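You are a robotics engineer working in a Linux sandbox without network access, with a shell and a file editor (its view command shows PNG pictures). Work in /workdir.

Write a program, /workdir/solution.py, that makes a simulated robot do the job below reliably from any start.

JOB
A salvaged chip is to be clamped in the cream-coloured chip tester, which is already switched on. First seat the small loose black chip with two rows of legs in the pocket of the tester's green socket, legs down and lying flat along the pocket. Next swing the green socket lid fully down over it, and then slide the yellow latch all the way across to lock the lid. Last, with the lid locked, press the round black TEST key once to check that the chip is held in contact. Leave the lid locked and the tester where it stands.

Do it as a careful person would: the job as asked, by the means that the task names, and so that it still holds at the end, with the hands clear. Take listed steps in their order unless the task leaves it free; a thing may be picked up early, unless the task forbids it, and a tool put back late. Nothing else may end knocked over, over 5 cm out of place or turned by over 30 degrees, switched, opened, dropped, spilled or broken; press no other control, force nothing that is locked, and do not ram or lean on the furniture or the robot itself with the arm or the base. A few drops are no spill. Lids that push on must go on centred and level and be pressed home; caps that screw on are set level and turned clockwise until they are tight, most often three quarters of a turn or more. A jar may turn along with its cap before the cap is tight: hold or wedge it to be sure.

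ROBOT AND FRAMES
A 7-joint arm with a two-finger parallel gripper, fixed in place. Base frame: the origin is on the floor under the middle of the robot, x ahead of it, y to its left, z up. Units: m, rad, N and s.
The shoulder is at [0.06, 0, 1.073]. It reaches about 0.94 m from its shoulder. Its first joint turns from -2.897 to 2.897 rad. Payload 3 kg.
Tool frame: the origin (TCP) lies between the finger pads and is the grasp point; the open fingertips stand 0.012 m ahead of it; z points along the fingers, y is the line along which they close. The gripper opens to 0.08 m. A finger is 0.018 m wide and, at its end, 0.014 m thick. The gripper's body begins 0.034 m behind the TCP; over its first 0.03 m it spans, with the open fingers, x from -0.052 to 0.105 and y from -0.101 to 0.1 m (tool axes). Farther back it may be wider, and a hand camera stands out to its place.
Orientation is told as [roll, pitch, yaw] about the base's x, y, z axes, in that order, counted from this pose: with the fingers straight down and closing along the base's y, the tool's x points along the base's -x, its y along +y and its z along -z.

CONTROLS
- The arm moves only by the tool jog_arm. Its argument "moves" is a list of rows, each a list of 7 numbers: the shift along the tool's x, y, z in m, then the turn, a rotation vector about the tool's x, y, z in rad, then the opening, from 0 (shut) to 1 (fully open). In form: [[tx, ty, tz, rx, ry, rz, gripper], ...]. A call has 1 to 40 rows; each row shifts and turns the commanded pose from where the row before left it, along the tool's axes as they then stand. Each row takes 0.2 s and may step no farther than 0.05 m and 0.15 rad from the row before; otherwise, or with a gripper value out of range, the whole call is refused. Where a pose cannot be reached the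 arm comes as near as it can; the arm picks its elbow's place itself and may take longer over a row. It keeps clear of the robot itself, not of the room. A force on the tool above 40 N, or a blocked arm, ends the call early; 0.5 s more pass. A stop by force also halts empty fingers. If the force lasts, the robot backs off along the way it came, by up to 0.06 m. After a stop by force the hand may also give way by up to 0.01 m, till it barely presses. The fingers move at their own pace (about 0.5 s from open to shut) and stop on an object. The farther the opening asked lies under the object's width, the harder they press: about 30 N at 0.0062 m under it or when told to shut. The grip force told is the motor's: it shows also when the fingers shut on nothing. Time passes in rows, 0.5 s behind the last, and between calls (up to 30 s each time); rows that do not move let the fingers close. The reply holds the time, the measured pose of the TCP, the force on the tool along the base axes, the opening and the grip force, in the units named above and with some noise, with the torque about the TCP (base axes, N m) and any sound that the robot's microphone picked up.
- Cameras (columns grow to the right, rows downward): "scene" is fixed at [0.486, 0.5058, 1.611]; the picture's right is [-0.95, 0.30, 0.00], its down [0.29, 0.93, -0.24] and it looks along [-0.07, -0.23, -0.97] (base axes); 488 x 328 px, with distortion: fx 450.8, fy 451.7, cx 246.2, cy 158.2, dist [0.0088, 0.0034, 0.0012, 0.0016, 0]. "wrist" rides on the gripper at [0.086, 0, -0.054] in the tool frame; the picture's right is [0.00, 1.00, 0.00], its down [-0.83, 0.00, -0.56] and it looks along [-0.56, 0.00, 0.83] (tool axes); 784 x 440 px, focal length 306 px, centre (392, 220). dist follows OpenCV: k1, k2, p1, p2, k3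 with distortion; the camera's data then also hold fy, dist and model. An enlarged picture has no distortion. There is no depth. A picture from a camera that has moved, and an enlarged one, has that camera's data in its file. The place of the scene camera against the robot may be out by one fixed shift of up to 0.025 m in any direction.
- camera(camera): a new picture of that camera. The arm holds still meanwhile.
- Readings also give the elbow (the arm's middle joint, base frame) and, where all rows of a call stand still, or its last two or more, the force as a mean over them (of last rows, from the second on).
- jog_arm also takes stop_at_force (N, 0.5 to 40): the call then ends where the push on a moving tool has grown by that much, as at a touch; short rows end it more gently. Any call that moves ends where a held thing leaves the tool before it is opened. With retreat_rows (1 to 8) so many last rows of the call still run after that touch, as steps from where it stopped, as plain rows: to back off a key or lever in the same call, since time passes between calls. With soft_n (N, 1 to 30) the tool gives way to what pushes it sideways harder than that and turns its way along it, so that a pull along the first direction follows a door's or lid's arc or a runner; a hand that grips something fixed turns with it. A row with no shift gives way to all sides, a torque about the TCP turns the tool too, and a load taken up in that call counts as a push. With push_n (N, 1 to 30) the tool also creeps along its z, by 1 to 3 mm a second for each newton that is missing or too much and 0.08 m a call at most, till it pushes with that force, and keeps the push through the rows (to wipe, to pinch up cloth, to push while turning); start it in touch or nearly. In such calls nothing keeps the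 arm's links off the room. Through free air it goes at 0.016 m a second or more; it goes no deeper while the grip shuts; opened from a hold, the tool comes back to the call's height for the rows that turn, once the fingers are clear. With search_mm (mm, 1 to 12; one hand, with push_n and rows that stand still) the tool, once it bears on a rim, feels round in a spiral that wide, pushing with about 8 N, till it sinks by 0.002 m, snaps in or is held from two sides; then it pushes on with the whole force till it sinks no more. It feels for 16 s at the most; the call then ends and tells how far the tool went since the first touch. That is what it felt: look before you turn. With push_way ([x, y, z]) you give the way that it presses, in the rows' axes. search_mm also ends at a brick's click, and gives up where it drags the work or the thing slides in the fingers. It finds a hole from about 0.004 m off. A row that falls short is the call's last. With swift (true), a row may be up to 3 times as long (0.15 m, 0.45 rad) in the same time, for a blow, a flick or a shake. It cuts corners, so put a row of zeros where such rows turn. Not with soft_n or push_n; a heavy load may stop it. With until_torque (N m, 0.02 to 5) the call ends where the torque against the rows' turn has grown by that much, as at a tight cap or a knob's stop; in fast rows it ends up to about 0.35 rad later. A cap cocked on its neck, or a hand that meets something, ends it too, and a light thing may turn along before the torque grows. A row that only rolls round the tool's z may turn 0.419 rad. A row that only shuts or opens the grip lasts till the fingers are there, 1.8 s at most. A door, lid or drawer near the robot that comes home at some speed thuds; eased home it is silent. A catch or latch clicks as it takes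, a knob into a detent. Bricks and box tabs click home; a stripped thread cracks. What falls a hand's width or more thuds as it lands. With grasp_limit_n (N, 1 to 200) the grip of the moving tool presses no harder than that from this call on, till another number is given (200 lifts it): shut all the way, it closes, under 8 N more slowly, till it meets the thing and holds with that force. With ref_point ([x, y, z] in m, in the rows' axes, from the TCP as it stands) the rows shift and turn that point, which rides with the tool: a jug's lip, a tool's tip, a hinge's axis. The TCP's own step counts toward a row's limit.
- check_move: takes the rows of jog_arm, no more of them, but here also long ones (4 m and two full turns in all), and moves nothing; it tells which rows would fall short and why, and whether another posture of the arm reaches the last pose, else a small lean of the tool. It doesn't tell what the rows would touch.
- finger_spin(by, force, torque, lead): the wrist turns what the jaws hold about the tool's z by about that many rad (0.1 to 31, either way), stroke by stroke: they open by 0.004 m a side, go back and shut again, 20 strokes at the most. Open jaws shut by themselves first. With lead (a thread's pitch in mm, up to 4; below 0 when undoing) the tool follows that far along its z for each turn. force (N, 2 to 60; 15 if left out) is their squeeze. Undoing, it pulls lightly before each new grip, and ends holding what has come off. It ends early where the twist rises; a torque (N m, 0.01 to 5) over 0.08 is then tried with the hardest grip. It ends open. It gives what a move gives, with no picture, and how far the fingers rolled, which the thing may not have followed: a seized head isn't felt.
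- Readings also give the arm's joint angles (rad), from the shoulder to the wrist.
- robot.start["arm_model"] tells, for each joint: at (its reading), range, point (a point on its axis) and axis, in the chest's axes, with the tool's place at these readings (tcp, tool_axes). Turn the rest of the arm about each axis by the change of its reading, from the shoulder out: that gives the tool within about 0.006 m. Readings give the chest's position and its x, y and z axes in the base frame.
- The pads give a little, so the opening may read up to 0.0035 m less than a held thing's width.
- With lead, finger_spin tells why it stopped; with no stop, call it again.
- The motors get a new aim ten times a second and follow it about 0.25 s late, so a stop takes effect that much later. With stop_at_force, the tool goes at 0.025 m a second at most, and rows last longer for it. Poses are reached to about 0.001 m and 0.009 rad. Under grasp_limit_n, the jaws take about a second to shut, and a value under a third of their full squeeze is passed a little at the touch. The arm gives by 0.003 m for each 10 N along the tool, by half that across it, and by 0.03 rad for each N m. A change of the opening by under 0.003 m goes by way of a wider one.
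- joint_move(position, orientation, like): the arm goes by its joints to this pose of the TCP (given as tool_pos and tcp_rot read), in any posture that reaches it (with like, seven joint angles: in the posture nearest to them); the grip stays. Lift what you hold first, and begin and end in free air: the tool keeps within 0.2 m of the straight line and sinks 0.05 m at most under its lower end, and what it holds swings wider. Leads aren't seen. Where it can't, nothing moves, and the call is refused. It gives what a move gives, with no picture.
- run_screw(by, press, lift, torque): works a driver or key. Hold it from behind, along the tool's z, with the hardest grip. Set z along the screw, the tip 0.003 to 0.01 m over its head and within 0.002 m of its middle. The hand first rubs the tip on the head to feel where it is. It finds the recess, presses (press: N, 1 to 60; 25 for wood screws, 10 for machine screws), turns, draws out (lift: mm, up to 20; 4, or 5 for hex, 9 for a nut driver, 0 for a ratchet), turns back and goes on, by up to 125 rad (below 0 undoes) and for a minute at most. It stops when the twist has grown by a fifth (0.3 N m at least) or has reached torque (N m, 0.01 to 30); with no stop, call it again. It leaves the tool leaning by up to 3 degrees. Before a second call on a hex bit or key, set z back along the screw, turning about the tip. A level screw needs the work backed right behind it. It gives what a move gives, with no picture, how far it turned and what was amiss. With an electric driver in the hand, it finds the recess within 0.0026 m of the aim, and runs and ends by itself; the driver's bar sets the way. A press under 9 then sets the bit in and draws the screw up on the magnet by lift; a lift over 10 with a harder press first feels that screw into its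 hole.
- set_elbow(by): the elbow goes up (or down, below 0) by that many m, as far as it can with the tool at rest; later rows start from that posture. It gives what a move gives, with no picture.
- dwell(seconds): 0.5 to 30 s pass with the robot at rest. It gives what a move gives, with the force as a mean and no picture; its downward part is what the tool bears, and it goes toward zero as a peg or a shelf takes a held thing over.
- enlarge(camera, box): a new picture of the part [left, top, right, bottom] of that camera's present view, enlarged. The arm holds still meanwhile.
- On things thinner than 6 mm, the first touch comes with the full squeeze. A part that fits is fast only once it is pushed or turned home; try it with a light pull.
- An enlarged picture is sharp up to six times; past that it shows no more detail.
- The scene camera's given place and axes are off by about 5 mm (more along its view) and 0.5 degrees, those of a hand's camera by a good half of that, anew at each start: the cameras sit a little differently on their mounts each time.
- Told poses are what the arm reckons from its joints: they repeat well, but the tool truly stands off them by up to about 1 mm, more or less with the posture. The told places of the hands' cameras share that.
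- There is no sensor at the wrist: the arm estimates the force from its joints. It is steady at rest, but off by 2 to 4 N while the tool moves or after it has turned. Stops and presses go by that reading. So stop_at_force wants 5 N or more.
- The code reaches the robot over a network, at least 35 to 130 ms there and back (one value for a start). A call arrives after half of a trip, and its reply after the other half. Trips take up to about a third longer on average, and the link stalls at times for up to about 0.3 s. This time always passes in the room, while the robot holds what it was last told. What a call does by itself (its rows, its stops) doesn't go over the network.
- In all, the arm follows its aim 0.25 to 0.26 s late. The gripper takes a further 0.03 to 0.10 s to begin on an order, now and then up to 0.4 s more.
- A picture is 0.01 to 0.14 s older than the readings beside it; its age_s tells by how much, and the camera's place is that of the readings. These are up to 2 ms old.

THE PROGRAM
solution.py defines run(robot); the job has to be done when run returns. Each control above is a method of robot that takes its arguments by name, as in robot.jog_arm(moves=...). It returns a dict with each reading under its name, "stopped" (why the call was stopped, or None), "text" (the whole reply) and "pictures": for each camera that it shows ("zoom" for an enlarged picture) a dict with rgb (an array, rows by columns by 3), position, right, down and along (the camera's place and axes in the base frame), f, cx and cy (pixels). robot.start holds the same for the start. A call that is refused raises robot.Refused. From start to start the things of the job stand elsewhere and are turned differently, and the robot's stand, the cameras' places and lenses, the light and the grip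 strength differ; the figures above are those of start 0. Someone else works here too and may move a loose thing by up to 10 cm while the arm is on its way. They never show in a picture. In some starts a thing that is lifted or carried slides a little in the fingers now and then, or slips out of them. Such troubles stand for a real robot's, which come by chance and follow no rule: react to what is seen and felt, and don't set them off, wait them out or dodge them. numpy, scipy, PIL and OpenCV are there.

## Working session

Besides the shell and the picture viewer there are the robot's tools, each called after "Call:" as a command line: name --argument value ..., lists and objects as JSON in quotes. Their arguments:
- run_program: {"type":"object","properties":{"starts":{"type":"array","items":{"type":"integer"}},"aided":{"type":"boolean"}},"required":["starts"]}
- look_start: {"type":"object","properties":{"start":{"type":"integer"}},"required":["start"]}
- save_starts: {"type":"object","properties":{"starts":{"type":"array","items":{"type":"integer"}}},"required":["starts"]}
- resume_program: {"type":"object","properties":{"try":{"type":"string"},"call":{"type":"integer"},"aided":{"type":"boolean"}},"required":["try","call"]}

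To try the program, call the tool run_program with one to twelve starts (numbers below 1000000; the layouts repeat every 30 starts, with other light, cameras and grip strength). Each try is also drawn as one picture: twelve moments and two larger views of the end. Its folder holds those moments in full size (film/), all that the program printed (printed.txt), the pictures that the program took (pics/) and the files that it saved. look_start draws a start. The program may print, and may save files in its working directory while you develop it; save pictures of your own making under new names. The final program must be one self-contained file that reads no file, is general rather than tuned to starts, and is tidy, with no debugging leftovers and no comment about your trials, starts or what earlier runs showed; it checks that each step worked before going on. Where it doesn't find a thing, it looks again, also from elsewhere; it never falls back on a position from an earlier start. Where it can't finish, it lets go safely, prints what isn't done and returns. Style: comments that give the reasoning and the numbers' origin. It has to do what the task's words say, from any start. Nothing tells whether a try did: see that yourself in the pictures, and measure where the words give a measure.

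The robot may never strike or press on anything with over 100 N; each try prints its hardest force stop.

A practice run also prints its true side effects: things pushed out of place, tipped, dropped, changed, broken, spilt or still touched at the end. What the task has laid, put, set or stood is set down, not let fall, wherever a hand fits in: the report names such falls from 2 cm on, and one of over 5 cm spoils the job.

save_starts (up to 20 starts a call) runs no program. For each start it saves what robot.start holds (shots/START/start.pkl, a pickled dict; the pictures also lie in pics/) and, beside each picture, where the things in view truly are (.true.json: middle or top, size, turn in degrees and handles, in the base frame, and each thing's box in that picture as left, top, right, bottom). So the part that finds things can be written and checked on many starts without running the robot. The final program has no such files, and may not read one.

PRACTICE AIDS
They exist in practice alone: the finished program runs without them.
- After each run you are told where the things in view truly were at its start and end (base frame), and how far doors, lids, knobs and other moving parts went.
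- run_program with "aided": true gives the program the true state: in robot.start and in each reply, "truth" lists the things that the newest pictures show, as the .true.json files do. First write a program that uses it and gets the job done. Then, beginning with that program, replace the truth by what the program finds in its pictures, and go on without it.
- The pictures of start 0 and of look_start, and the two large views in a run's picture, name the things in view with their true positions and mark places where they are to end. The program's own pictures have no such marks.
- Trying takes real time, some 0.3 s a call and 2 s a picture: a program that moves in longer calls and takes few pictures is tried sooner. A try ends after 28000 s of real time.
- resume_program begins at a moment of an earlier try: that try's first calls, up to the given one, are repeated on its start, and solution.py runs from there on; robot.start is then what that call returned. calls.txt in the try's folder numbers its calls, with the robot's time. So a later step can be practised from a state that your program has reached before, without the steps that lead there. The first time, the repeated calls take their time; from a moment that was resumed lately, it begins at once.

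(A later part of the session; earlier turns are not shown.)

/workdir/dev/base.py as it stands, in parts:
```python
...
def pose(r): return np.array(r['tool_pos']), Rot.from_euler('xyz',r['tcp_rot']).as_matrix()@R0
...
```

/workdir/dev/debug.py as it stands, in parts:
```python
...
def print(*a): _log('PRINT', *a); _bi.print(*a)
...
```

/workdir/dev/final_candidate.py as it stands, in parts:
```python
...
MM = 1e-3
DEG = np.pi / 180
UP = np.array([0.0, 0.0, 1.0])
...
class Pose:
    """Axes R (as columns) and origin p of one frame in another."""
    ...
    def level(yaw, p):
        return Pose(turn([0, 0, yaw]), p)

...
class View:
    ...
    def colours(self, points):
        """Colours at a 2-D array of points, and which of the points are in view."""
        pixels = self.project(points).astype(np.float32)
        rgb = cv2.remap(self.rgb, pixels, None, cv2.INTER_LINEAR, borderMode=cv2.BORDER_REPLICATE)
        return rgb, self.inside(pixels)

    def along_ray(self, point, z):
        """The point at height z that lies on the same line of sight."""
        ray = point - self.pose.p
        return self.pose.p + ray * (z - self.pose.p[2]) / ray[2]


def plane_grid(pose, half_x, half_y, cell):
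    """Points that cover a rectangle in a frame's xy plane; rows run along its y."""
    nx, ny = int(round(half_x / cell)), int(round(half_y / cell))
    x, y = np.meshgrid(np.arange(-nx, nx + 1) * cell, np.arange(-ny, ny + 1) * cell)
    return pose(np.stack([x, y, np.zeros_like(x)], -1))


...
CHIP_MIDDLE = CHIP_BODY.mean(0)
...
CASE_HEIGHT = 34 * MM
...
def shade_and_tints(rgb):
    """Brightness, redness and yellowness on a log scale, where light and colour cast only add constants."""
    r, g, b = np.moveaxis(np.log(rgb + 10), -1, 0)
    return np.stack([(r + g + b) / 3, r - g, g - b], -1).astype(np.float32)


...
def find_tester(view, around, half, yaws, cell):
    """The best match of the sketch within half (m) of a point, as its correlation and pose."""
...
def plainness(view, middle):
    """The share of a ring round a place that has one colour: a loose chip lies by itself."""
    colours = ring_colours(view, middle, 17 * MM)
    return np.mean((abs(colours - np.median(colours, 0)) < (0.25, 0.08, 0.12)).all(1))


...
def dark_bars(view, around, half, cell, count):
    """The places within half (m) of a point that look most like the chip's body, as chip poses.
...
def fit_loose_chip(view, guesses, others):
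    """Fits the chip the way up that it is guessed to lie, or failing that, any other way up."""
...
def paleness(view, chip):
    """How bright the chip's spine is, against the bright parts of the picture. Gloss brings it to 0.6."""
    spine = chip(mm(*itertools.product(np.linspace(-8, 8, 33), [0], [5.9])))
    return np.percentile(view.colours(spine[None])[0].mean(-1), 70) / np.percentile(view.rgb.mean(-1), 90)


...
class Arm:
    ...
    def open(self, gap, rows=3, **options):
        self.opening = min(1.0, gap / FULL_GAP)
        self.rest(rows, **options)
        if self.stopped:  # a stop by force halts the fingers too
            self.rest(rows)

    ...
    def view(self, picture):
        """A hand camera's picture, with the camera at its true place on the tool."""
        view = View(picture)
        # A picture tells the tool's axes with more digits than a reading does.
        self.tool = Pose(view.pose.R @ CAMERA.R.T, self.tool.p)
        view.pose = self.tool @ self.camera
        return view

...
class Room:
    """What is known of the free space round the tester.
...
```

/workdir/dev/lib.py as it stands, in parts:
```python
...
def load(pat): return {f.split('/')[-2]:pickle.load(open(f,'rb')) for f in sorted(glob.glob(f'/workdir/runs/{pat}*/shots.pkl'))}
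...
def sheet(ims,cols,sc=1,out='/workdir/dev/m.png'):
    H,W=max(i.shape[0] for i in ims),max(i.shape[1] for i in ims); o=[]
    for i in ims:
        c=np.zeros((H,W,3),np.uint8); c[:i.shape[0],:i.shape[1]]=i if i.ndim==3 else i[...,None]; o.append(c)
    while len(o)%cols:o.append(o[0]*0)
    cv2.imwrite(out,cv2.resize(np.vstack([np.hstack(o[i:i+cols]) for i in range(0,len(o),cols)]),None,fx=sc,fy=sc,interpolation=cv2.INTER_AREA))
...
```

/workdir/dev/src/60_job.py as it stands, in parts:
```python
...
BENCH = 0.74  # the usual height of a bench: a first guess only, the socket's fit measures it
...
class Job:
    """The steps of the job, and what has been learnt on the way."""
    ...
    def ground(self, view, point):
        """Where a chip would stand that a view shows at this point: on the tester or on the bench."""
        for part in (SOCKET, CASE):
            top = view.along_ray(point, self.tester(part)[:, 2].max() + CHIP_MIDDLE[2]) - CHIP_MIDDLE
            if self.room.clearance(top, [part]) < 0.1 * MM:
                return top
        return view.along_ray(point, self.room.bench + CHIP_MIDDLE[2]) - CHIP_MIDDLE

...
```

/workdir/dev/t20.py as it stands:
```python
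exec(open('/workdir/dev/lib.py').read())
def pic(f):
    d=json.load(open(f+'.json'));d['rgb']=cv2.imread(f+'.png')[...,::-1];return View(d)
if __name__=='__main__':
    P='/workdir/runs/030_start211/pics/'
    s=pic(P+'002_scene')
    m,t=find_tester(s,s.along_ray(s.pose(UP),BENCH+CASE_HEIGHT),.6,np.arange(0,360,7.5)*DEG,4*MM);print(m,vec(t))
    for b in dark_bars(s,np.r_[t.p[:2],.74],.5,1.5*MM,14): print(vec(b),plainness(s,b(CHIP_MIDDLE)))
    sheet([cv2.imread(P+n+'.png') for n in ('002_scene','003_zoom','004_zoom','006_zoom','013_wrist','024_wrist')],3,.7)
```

View /workdir/dev/m.png

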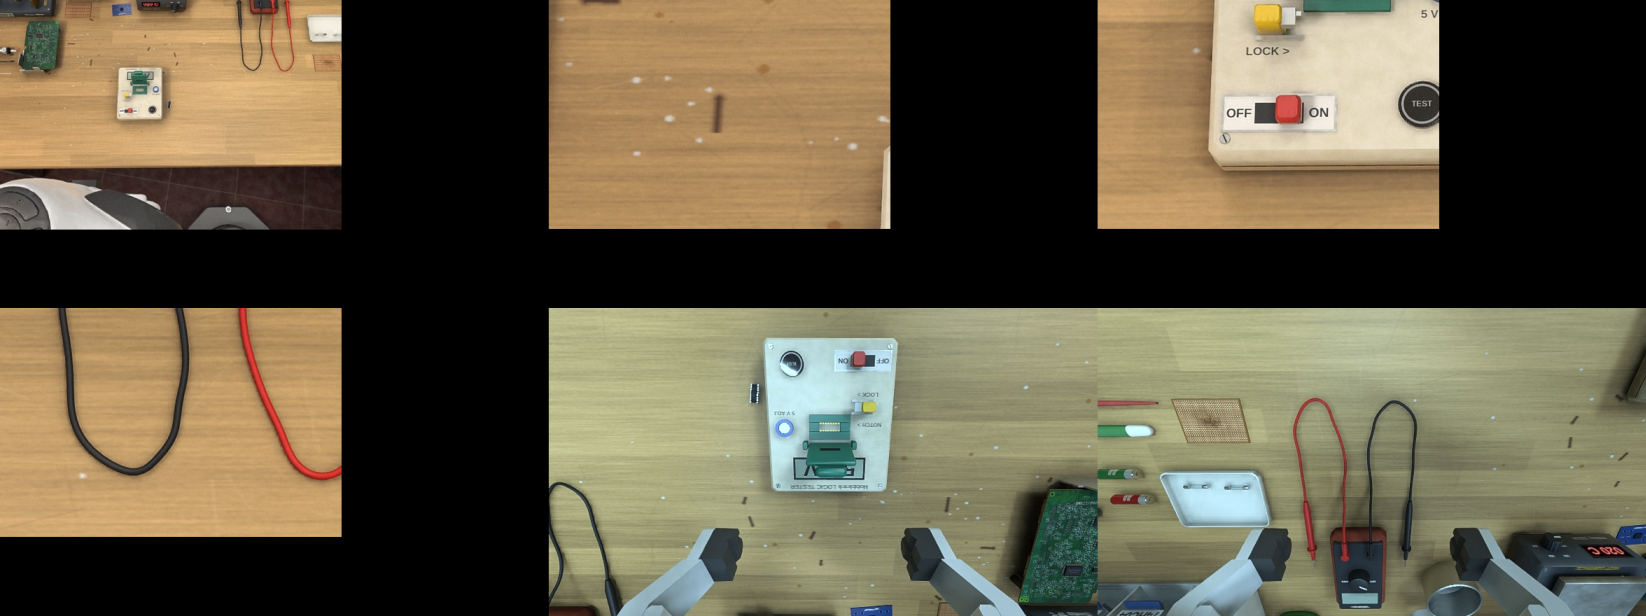

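Call:
save_starts --starts '[901,931,961,991,905,935,965,913,943,973,915,945,975,928,958,988,914,944,904,908]'

```text
shots/901: start.pkl, pics/000_scene.true.json, pics/000_wrist.true.json
shots/931: start.pkl, pics/000_scene.true.json, pics/000_wrist.true.json
shots/961: start.pkl, pics/000_scene.true.json, pics/000_wrist.true.json
shots/991: start.pkl, pics/000_scene.true.json, pics/000_wrist.true.json
shots/905: start.pkl, pics/000_scene.true.json, pics/000_wrist.true.json
shots/935: start.pkl, pics/000_scene.true.json, pics/000_wrist.true.json
shots/965: start.pkl, pics/000_scene.true.json, pics/000_wrist.true.json
shots/913: start.pkl, pics/000_scene.true.json, pics/000_wrist.true.json
shots/943: start.pkl, pics/000_scene.true.json, pics/000_wrist.true.json
shots/973: start.pkl, pics/000_scene.true.json, pics/000_wrist.true.json
shots/915: start.pkl, pics/000_scene.true.json, pics/000_wrist.true.json
shots/945: start.pkl, pics/000_scene.true.json, pics/000_wrist.true.json
shots/975: start.pkl, pics/000_scene.true.json, pics/000_wrist.true.json
shots/928: start.pkl, pics/000_scene.true.json, pics/000_wrist.true.json
shots/958: start.pkl, pics/000_scene.true.json, pics/000_wrist.true.json
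shots/988: start.pkl, pics/000_scene.true.json, pics/000_wrist.true.json
shots/914: start.pkl, pics/000_scene.true.json, pics/000_wrist.true.json
shots/944: start.pkl, pics/000_scene.true.json, pics/000_wrist.true.json
shots/904: start.pkl, pics/000_scene.true.json, pics/000_wrist.true.json
shots/908: start.pkl, pics/000_scene.true.json, pics/000_wrist.true.json
```

```bash
cd /workdir && cat > dev/t21.py <<'E'
# cache of scene candidates with features, all scene pictures at the start of a try
exec(open('/workdir/dev/t20.py').read().split("if __name__")[0])
from multiprocessing import Pool
import re,os
TRUE={}
for n in range(30):
    th={t['name']:t for t in json.load(open(f'/workdir/shots/{n}/pics/000_scene.true.json'))['things']}
    TRUE[n]=(np.array(th['logic chip']['centre']) if 'logic chip' in th else None,np.array(th['test socket']['top']))
def cands(view,around,half,cell):
    grid = plane_grid(Pose.level(0, around + CHIP_MIDDLE), half + 0.015, half + 0.015, cell)
    rgb, in_view = view.colours(grid)
    looks = np.log(np.stack([rgb[..., :2].mean(-1) + 10, np.maximum(rgb[..., 0] - rgb[..., 2], 0) + 60], -1))
    yaws = np.arange(0, 180, 7.5) * DEG
    scores = []
    for yaw in yaws:
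        x, y, _ = np.moveaxis(plane_grid(Pose.level(-yaw, (0, 0, 0)), 0.016, 0.016, cell), -1, 0) / MM
        parts = [(abs(x) < 9.3) & (abs(y) < 2.8)]
        parts += [(abs(x - 12.2 * side) < 2.2) & (abs(y) < 2.8) for side in (-1, 1)]
        parts += [(abs(x) < 9.3) & (abs(y - 5.8 * side) < 2.2) for side in (-1, 1)]
        body, *sides = [cv2.filter2D(looks, -1, part / part.sum()) for part in parts]
        scores.append((np.min(sides, 0) - body))
    scores=np.array(scores)
    score = scores.max((0,-1)) * in_view * (abs(grid - around)[..., :2].max(-1) <= half)
    peaks = np.argwhere((score == ndimage.maximum_filter(score, int(0.02 / cell))) & (score > 0.15))
    out=[]
    for p in map(tuple,peaks):
        k=scores[:,p[0],p[1]].max(-1).argmax()
        out.append((grid[p],yaws[k],scores[k,p[0],p[1]]))
    return out
def job(f):
    n=int(re.findall(r'(\d+)/pics',f)[0]);s=pic(f)
    m,t=find_tester(s,s.along_ray(s.pose(UP),BENCH+CASE_HEIGHT),.6,np.arange(0,360,90)*DEG,4*MM)
    chip,sock=TRUE[n%30]
    if chip is None or m<.7: return None
    return f,n,chip+t.p-sock,(t.yaw,t.p),cands(s,np.r_[t.p[:2],.74],.5,1.5*MM)
if __name__=='__main__':
    fs={}
    for f in glob.glob('/workdir/shots/*/pics/000_scene.png')+glob.glob('/workdir/runs/*/pics/000_scene.png'): fs.setdefault(int(re.findall(r'(\d+)/pics',f)[0]),f[:-4])
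    cv2.setNumThreads(1)
    with Pool(os.cpu_count()) as p: R=[r for r in p.map(job,fs.values()) if r]
    pickle.dump(R,open('/workdir/dev/scene_cands.pkl','wb'));print(len(fs),len(R))
E
nproc; time python dev/t21.py
```

```text
2
80 71
real	2m24.757s
user	4m32.714s
sys	0m6.912s
```

```bash
cd /workdir && cat > dev/t22.py <<'E'
exec(open('/workdir/dev/t20.py').read().split("if __name__")[0])
R=pickle.load(open('/workdir/dev/scene_cands.pkl','rb'))
for f,n,chip,(yaw,tp),C in sorted(R,key=lambda r:(r[1]%30,r[1])):
    s=pic(f);d=np.array([np.linalg.norm((c[0]-chip)[:2]) for c in C]);i=d.argmin()
    sc=np.array([c[2] for c in C]);pl=np.array([plainness(s,c[0]) for c in C])
    rk=[int((sc.max(1)*pl**k>sc[i].max()*pl[i]**k).sum()) for k in (0,1,2,3,5)]
    if rk[-1]>0 or pl[i]<.95 or rk[1]>0: print(n,n%30,len(C),'d%.0f'%(d[i]*1e3),sc[i],'pl%.2f'%pl[i],rk)
print(sorted(set(range(30))-{r[1]%30 for r in R}))
E
python dev/t22.py
```

```text
1 1 43 d3 [0.66 0.3 ] pl0.82 [0, 0, 0, 0, 2]
31 1 35 d2 [0.73 0.4 ] pl0.84 [0, 0, 0, 0, 2]
211 1 102 d1 [0.59 0.26] pl0.60 [2, 4, 26, 38, 47]
901 1 39 d2 [0.5  0.21] pl0.82 [0, 0, 0, 2, 9]
931 1 21 d0 [0.43 0.28] pl0.93 [0, 0, 0, 0, 0]
961 1 63 d3 [0.42 0.17] pl0.67 [4, 4, 14, 22, 27]
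991 1 30 d3 [0.59 0.3 ] pl0.82 [0, 0, 0, 0, 1]
4 4 115 d3 [0.33 0.19] pl1.00 [8, 1, 1, 1, 1]
215 5 59 d0 [0.51 0.31] pl1.00 [2, 1, 1, 1, 1]
965 5 65 d2 [0.56 0.32] pl0.93 [1, 0, 0, 0, 0]
67 7 74 d1 [0.66 0.32] pl0.90 [1, 0, 0, 0, 0]
217 7 111 d3 [0.83 0.35] pl0.92 [1, 0, 0, 0, 0]
908 8 58 d3 [0.63 0.31] pl1.00 [1, 1, 0, 0, 0]
945 15 82 d0 [0.47 0.31] pl1.00 [5, 3, 2, 2, 2]
88 28 37 d1 [0.67 0.43] pl0.88 [0, 0, 0, 0, 1]
988 28 87 d4 [0.7  0.42] pl0.92 [1, 0, 0, 0, 0]
[10, 14, 16, 17, 27]
```

```bash
cd /workdir && cat > dev/t23.py <<'E'
# far close-ups (scene zooms and hand zooms from travel height) of all runs: fit + cache
exec(open('/workdir/dev/t20.py').read().split("if __name__")[0])
from multiprocessing import Pool
import os
def job(f):
    v=pic(f);spot=v.along_ray(v.pose(np.r_[((v.size-1)/2-v.centre)/v.focal,1]),.7446)-CHIP_MIDDLE
    g=[b@Pose.level(t*DEG,(0,0,0)) for b in dark_bars(v,spot,12*MM,.5*MM,1) for t in (0,-8,8,-16,16,-24,24)]
    if not g: return f,None
    c,s=fit_loose_chip(v,g,[]);return f,(c.R,c.p,s)
if __name__=='__main__':
    D=pickle.load(open('/workdir/dev/far.pkl','rb')) if os.path.exists('/workdir/dev/far.pkl') else {}
    fs=[]
    for pat in sys.argv[1:]:
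      for j in sorted(glob.glob(f'/workdir/runs/{pat}*/pics/*_zoom.json')):
        d=json.load(open(j))
        if d['position'][2]>.93 and d['f']>1700 and j[:-5] not in D: fs.append(j[:-5])
    print(len(fs));cv2.setNumThreads(1)
    with Pool(2) as p: D.update(p.map(job,fs,4))
    pickle.dump(D,open('/workdir/dev/far.pkl','wb'))
E
export OMP_NUM_THREADS=1 OPENBLAS_NUM_THREADS=1; time python dev/t23.py 030 029 028
```

```text
225
real	2m18.435s
user	4m31.719s
sys	0m0.201s
```

```bash
cd /workdir && cat > dev/t24.py <<'E'
exec(open('/workdir/dev/t20.py').read().split("if __name__")[0])
D=pickle.load(open('/workdir/dev/far.pkl','rb'))
def crop(v,c):
    g=plane_grid(Pose.level(c.yaw,c(CHIP_MIDDLE)),15*MM,9*MM,.15*MM)
    return np.ascontiguousarray(v.colours(g)[0][::-1,:,::-1]).astype(np.uint8)
if __name__=='__main__':
  ims=[]
  for f,r in sorted(((f,r) for f,r in D.items() if r and r[2]>.5),key=lambda e:-e[1][2]):
    v=pic(f);c=Pose(r[0],r[1]);im=crop(v,c)
    cv2.putText(im,f"{f.split('/')[-3].replace('_start','.')}:{f.split('/')[-1][:3]} {r[2]:.2f} p{paleness(v,c):.1f} {c.slant/DEG:.0f}",(2,12),0,.42,(0,0,255),1,cv2.LINE_AA);ims.append(im)
  print(len(ims));sheet(ims,9)
E
python dev/t24.py
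```

```text
132
```

View /workdir/dev/m.png

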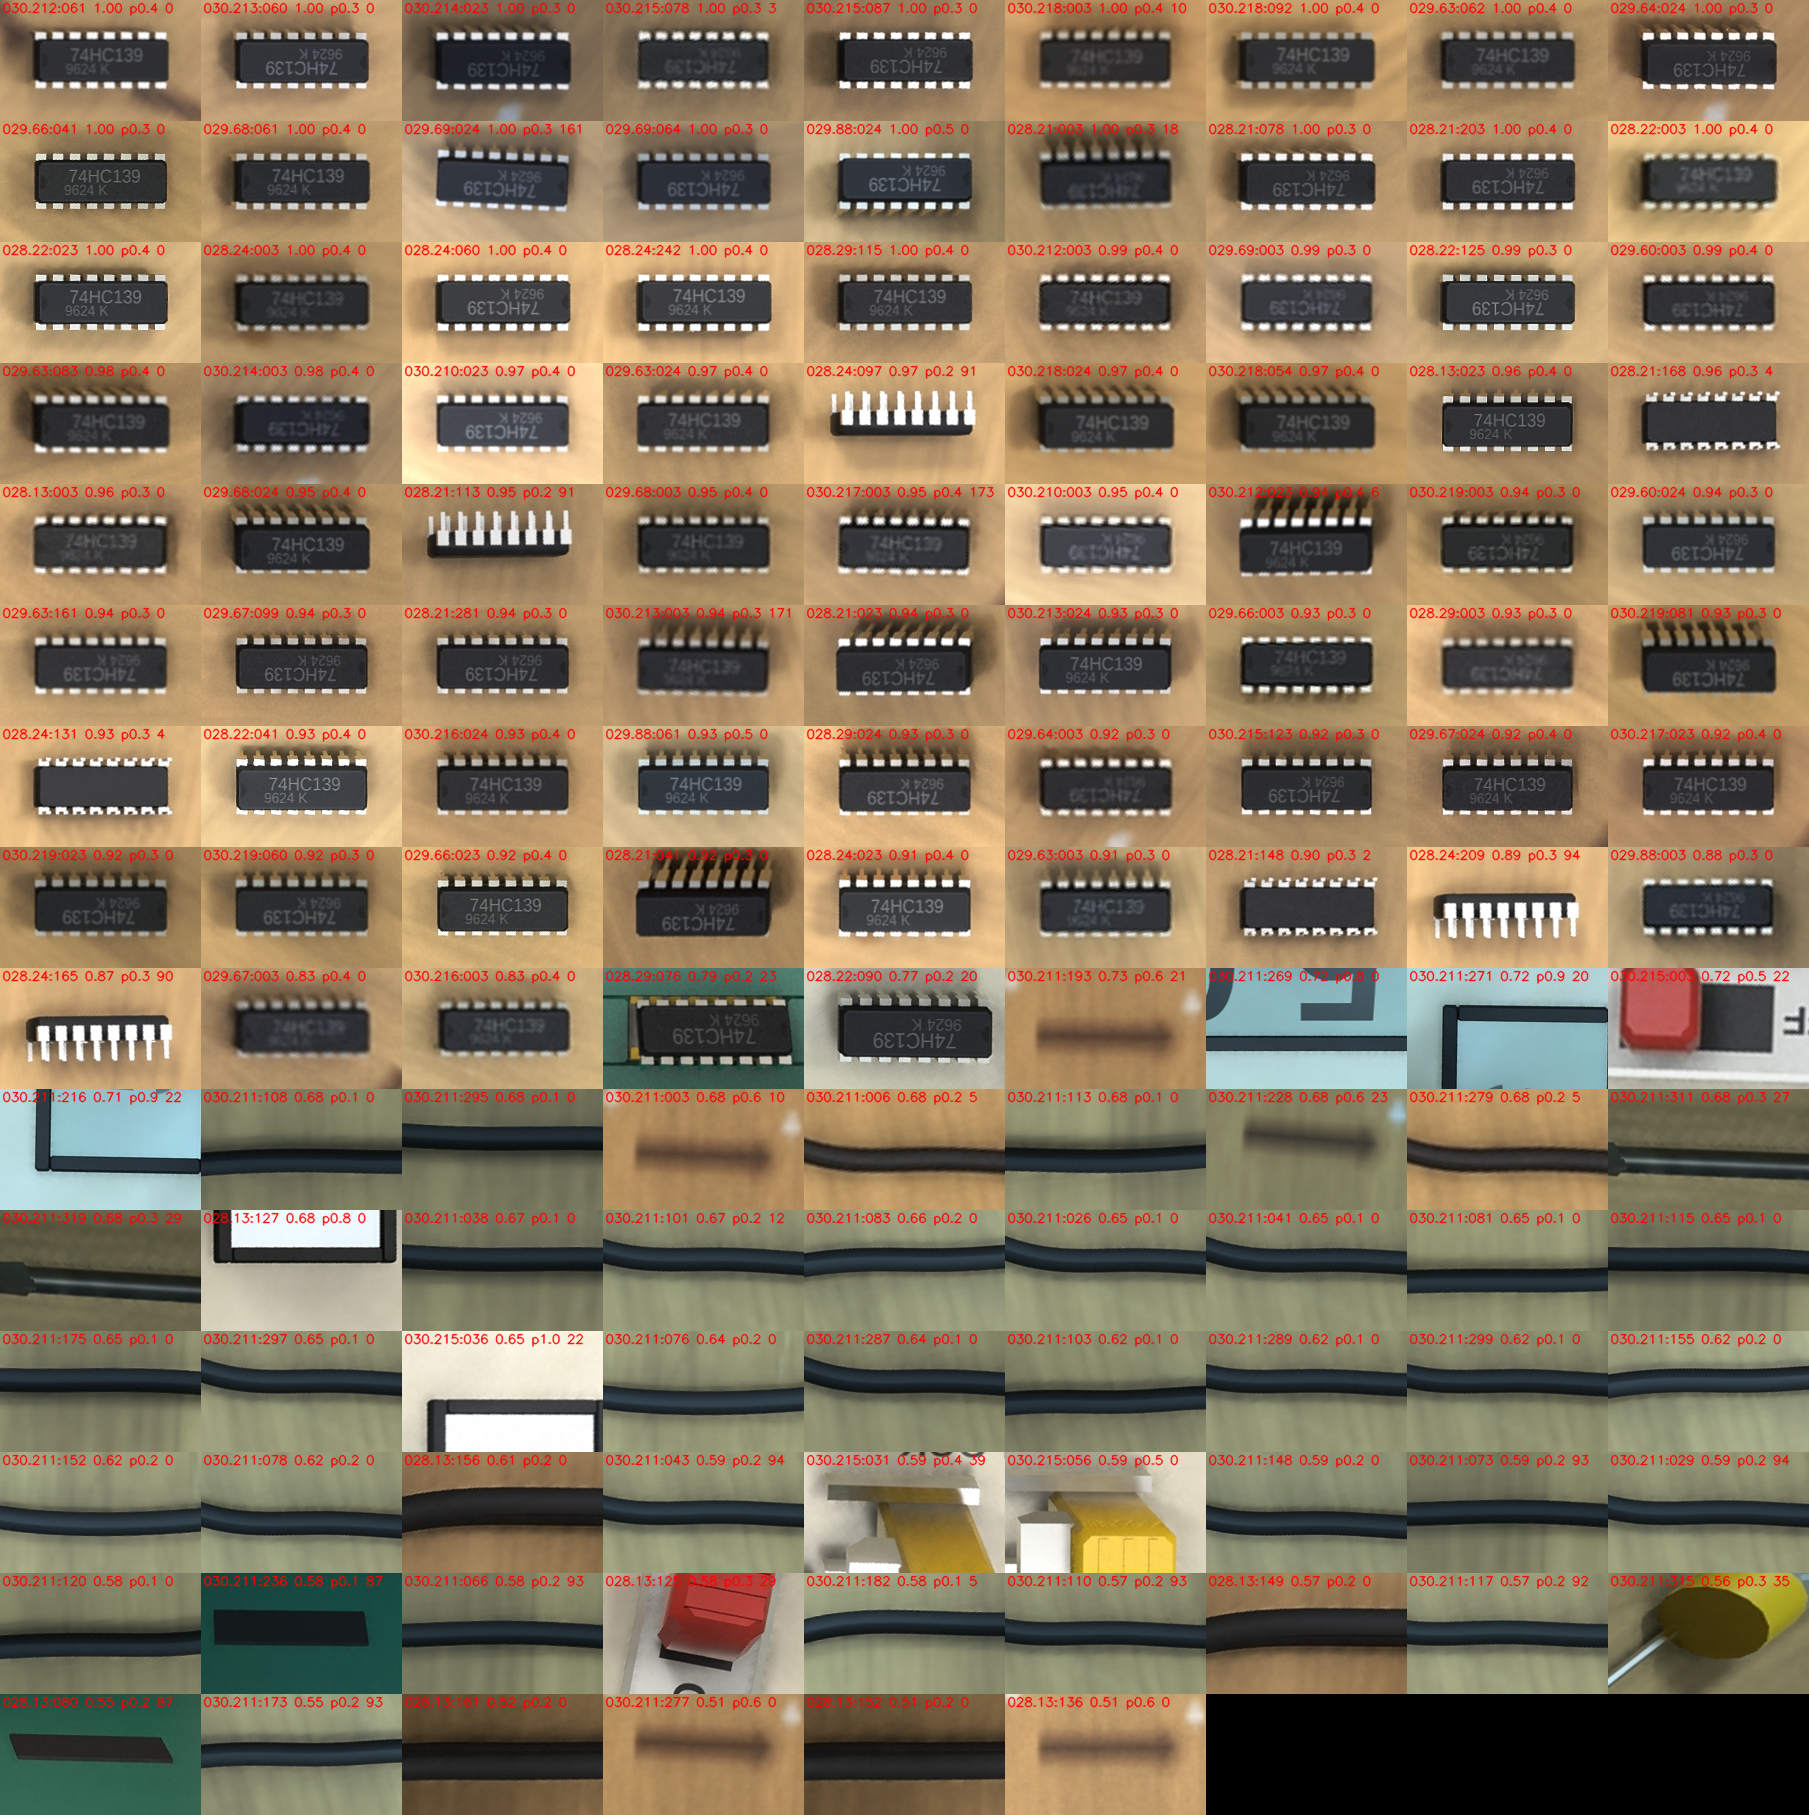

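```bash
cd /workdir && export OMP_NUM_THREADS=1 OPENBLAS_NUM_THREADS=1; time python dev/t23.py 019 020 021 022 023; cat > dev/t25.py <<'E'
exec(open('/workdir/dev/t24.py').read().split("if __name__=='__main__':\n  ims")[0])
def ripple(view, chip):
    grid = plane_grid(Pose.level(chip.yaw, chip(CHIP_MIDDLE)), 12 * MM, 7 * MM, 0.2 * MM)
    shade = shade_and_tints(view.colours(grid)[0])[..., 0]
    window = np.hanning(shade.shape[1])
    wave = window * np.exp(2j * np.pi * np.arange(len(window)) * 0.2 / 2.54)
    return abs(shade @ wave).max() * 2 / window.sum()
rows=[]
for f,r in D.items():
    if r:
        v=pic(f);c=Pose(r[0],r[1]);rows.append((ripple(v,c),r[2],f,crop(v,c)))
rows.sort(key=lambda r:-r[0])
print(np.array([r[0] for r in rows]))
sel=[r for r in rows if .06<r[0]<.45 or (r[0]>=.45 and r[1]<.8) or (r[0]<=.06 and r[1]>.73)]
ims=[]
for rp,s,f,im in sel:
    cv2.putText(im,f"{f.split('/')[-3].replace('_start','.')}:{f.split('/')[-1][:3]} s{s:.2f} r{rp:.2f}",(2,12),0,.42,(0,0,255),1,cv2.LINE_AA);ims.append(im)
print(len(ims));sheet(ims,8)
E
python dev/t25.py
```

```text
672
[1.18 1.17 1.11 1.1  1.09 1.08 1.08 1.08 1.07 1.06 1.04 1.04 1.03 1.03 1.01 1.01 1.01 1.   0.99 0.99 0.98 0.98 0.97 0.97 0.96 0.96 0.95 0.95 0.95 0.95 0.93 0.92 0.92
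 0.92 0.92 0.92 0.91 0.91 0.91 0.91 0.91 0.9  0.9  0.9  0.89 0.89 0.88 0.88 0.87 0.87 0.87 0.87 0.87 0.86 0.86 0.86 0.86 0.86 0.86 0.86 0.85 0.85 0.85 0.84 0.84 0.84
 0.84 0.84 0.84 0.83 0.83 0.83 0.83 0.82 0.82 0.81 0.81 0.81 0.8  0.8  0.79 0.78 0.78 0.77 0.76 0.76 0.76 0.76 0.76 0.76 0.76 0.76 0.76 0.75 0.75 0.74 0.73 0.73 0.73
 0.73 0.73 0.73 0.73 0.72 0.71 0.71 0.71 0.7  0.7  0.7  0.7  0.7  0.69 0.69 0.69 0.69 0.69 0.69 0.69 0.69 0.69 0.68 0.68 0.68 0.68 0.68 0.68 0.68 0.68 0.67 0.67 0.67
 0.67 0.67 0.67 0.67 0.66 0.66 0.65 0.65 0.65 0.65 0.65 0.65 0.65 0.64 0.64 0.63 0.63 0.63 0.62 0.62 0.61 0.6  0.6  0.6  0.58 0.58 0.58 0.57 0.57 0.57 0.57 0.56 0.56
 0.55 0.54 0.54 0.54 0.52 0.51 0.51 0.51 0.51 0.49 0.48 0.48 0.48 0.48 0.48 0.48 0.48 0.45 0.45 0.44 0.41 0.41 0.4  0.39 0.38 0.38 0.37 0.36 0.35 0.33 0.33 0.32 0.31
 0.31 0.31 0.31 0.3  0.3  0.3  0.3  0.3  0.3  0.29 0.29 0.29 0.28 0.28 0.27 0.27 0.27 0.27 0.26 0.26 0.26 0.26 0.26 0.26 0.25 0.25 0.25 0.25 0.25 0.25 0.25 0.25 0.25
 0.25 0.24 0.24 0.23 0.23 0.23 0.23 0.23 0.23 0.22 0.22 0.22 0.21 0.21 0.2  0.2  0.2  0.2  0.19 0.19 0.19 0.19 0.19 0.18 0.18 0.18 0.18 0.17 0.17 0.17 0.17 0.17 0.17
 0.17 0.17 0.16 0.16 0.16 0.16 0.16 0.16 0.16 0.16 0.16 0.16 0.16 0.15 0.15 0.15 0.15 0.15 0.15 0.14 0.14 0.14 0.14 0.14 0.14 0.13 0.13 0.13 0.13 0.13 0.13 0.13 0.13
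 0.13 0.12 0.12 0.12 0.12 0.12 0.12 0.12 0.12 0.12 0.12 0.12 0.11 0.11 0.11 0.11 0.11 0.11 0.11 0.11 0.11 0.11 0.11 0.11 0.11 0.1  0.1  0.1  0.1  0.1  0.1  0.1  0.1
 0.1  0.1  0.1  0.1  0.1  0.1  0.1  0.1  0.1  0.1  0.1  0.1  0.1  0.1  0.09 0.09 0.09 0.09 0.09 0.09 0.09 0.09 0.09 0.09 0.09 0.09 0.09 0.09 0.09 0.09 0.09 0.09 0.09
 0.08 0.08 0.08 0.08 0.08 0.08 0.08 0.08 0.08 0.08 0.08 0.08 0.08 0.08 0.08 0.08 0.08 0.08 0.08 0.08 0.08 0.08 0.08 0.08 0.08 0.08 0.08 0.08 0.08 0.08 0.08 0.08 0.07
 0.07 0.07 0.07 0.07 0.07 0.07 0.07 0.07 0.07 0.07 0.07 0.07 0.07 0.07 0.07 0.07 0.07 0.07 0.07 0.07 0.07 0.07 0.07 0.07 0.07 0.07 0.07 0.07 0.06 0.06 0.06 0.06 0.06
 0.06 0.06 0.06 0.06 0.06 0.06 0.06 0.06 0.06 0.06 0.06 0.06 0.06 0.06 0.06 0.06 0.06 0.06 0.06 0.06 0.06 0.06 0.06 0.06 0.06 0.06 0.06 0.06 0.06 0.06 0.06 0.06 0.06
 0.06 0.06 0.06 0.06 0.06 0.06 0.05 0.05 0.05 0.05 0.05 0.05 0.05 0.05 0.05 0.05 0.05 0.05 0.05 0.05 0.05 0.05 0.05 0.05 0.05 0.05 0.05 0.05 0.05 0.05 0.05 0.05 0.05
 0.05 0.05 0.05 0.05 0.05 0.05 0.05 0.05 0.05 0.04 0.04 0.04 0.04 0.04 0.04 0.04 0.04 0.04 0.04 0.04 0.04 0.04 0.04 0.04 0.04 0.04 0.04 0.04 0.04 0.04 0.04 0.04 0.04
 0.04 0.04 0.04 0.04 0.04 0.04 0.04 0.04 0.04 0.04 0.03 0.03 0.03 0.03 0.03 0.03 0.03 0.03 0.03 0.03 0.03 0.03 0.03 0.03 0.03 0.03 0.03 0.03 0.03 0.03 0.03 0.03 0.03
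 0.03 0.03 0.03 0.03 0.03 0.03 0.03 0.03 0.03 0.03 0.03 0.03 0.03 0.03 0.03 0.03 0.03 0.03 0.03 0.03 0.03 0.03 0.03 0.03 0.03 0.03 0.03 0.03 0.03 0.03 0.03 0.03 0.03
 0.03 0.03 0.03 0.03 0.03 0.03 0.03 0.03 0.03 0.03 0.03 0.03 0.03 0.02 0.02 0.02 0.02 0.02 0.02 0.02 0.02 0.02 0.02 0.02 0.02 0.02 0.02 0.02 0.02 0.02 0.02 0.02 0.02
 0.02 0.02 0.02 0.02 0.02 0.02 0.02 0.02 0.02 0.02 0.02 0.02 0.02 0.02 0.02 0.02 0.02 0.02 0.02 0.02 0.02 0.02 0.02 0.02 0.02 0.02 0.02 0.02 0.02 0.02 0.02 0.02 0.02
 0.02 0.02 0.02 0.02 0.02 0.02 0.02 0.02 0.02 0.02 0.02 0.02 0.02 0.02 0.02 0.02 0.02 0.02 0.02 0.02 0.02 0.02 0.02 0.02 0.02 0.02 0.02 0.02 0.02 0.02 0.02 0.02 0.02
 0.02 0.02 0.02 0.02 0.02 0.02 0.02 0.02 0.02 0.02 0.02 0.02 0.02 0.02 0.02 0.02 0.02 0.02 0.02 0.02 0.02 0.02 0.02 0.02 0.02 0.02 0.02 0.02 0.02 0.02 0.02 0.02 0.02
 0.02 0.02 0.02 0.02 0.02 0.02 0.02 0.02 0.02 0.02 0.02 0.02 0.02 0.02 0.02 0.02 0.02 0.02 0.02 0.02 0.02 0.02 0.02 0.02 0.02 0.02 0.02 0.02 0.02 0.02 0.02 0.02 0.02
 0.02 0.02 0.02 0.02 0.02 0.02 0.02 0.02 0.02 0.02 0.02 0.02 0.02 0.02 0.02 0.02 0.02 0.02 0.02 0.02 0.02 0.02 0.02 0.02 0.02 0.02 0.02 0.02 0.02 0.02 0.02 0.02 0.02
 0.02 0.02 0.02 0.02 0.02 0.02 0.02 0.02 0.02 0.02 0.02 0.02 0.02 0.02 0.02 0.01 0.01 0.01 0.01 0.01 0.01 0.01 0.01 0.01 0.01 0.01 0.01 0.01 0.01 0.01 0.01 0.01 0.01
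 0.01 0.01 0.01 0.01 0.01 0.01 0.01 0.01 0.01 0.01 0.01 0.01 0.01 0.01 0.01 0.01 0.01 0.01 0.01 0.01 0.01 0.01 0.01 0.01 0.01 0.01 0.01 0.01 0.01 0.01 0.01 0.01 0.01
 0.01 0.01 0.01 0.01 0.01 0.01 0.01 0.01 0.01 0.01 0.01 0.01 0.01 0.01 0.01]
279
real	7m12.468s
user	14m12.320s
sys	0m0.552s
```

View /workdir/dev/m.png

```text
read_image /workdir/dev/m.png failed: ret.returncode=1, ret.stderr=b'convert: the picture is 1608x4235 pixels; each side may be at most 4096\n'
```

```bash
cd /workdir && sed -i '/^print(np.array/d; s/^sel=.*/sel=[r for r in rows if (.12<r[0]<.52 and r[1]>.5) or (r[0]>=.33 and r[1]<.8) or (r[0]<=.12 and r[1]>.73)]/' dev/t25.py && python dev/t25.py
```

```text
60
```

View /workdir/dev/m.png

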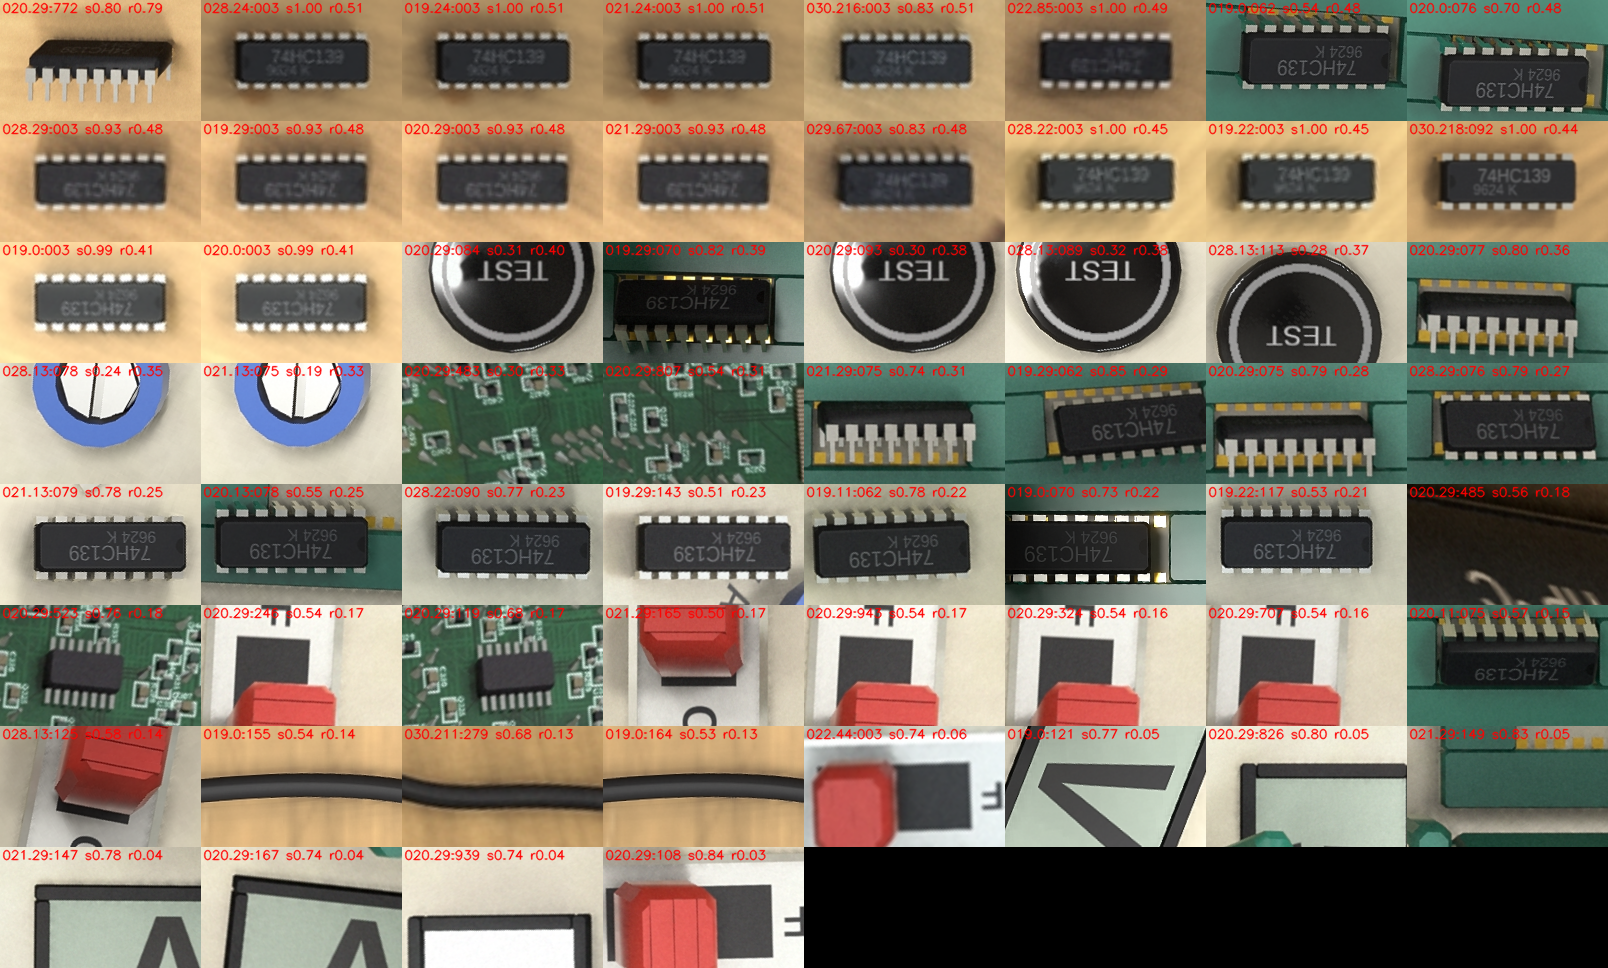

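```bash
cd /workdir && export OMP_NUM_THREADS=1 OPENBLAS_NUM_THREADS=1; cat > dev/t26.py <<'E'
# refit those far close-ups that look at the tester, with the right ground
exec(open('/workdir/dev/t21.py').read().split("def cands")[0])
def tester_of(f):
    n=int(re.findall(r'(\d+)/pics',f)[0])%30
    th={t['name']:t for t in json.load(open(f'/workdir/shots/{n}/pics/000_scene.true.json'))['things']}['test socket']
    return Pose.level(th['yaw']*DEG,th['top'])
def spot_of(f,v):
    j=Job.__new__(Job);j.room=Room(tester_of(f))
    return j.ground(v,v.pose(np.r_[((v.size-1)/2-v.centre)/v.focal,1]))
def job(f):
    v=pic(f);spot=spot_of(f,v)
    g=[b@Pose.level(t*DEG,(0,0,0)) for b in dark_bars(v,spot,12*MM,.5*MM,1) for t in (0,-8,8,-16,16,-24,24)]
    if not g: return f,None
    c,s=fit_loose_chip(v,g,[]);return f,(c.R,c.p,s)
if __name__=='__main__':
    D=pickle.load(open('/workdir/dev/far.pkl','rb'))
    fs=[f for f in D if spot_of(f,pic(f))[2]>.76]
    print(len(fs));cv2.setNumThreads(1)
    with Pool(2) as p: D.update(p.map(job,fs,4))
    pickle.dump(D,open('/workdir/dev/far.pkl','wb'))
E
time python dev/t26.py
cat > dev/t25.py <<'E'
exec(open('/workdir/dev/t24.py').read().split("if __name__=='__main__':\n  ims")[0])
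def ripple(view, chip):
    cell = 2.525 * MM / 8
    grid = plane_grid(Pose.level(chip.yaw, chip(CHIP_MIDDLE)), 36 * cell, 7 * MM, cell)
    shade = cv2.blur(shade_and_tints(view.colours(grid)[0])[..., 0], (2, 1))
    teeth = shade[:, 4:68] - np.maximum(shade[:, :64], shade[:, 8:72])
    return np.sort(teeth.reshape(-1, 8, 8), axis=1)[:, 2].max()
rows=[]
for f,r in D.items():
    if r:
        v=pic(f);c=Pose(r[0],r[1]);rows.append((ripple(v,c),r[2],f,crop(v,c)))
rows.sort(key=lambda r:-r[0])
print(np.histogram([r[0] for r in rows],[-1,.02,.04,.06,.08,.1,.15,.2,.3,.4,.5,.6,9])[0])
sel=[r for r in rows if (.06<r[0]<.5) or (r[0]>=.5 and r[1]<.8) or (r[0]<=.06 and r[1]>.77)]
ims=[]
for rp,s,f,im in sel:
    cv2.putText(im,f"{f.split('/')[-3].replace('_start','.')}:{f.split('/')[-1][:3]} s{s:.2f} r{rp:.2f}",(2,12),0,.42,(0,0,255),1,cv2.LINE_AA);ims.append(im)
print(len(ims));sheet(ims[:80],8)
E
python dev/t25.py
```

```text
221
[636  17   4   3   2   3   2   1   2   1   1 201]
26
real	3m0.911s
user	5m47.784s
sys	0m0.256s
```

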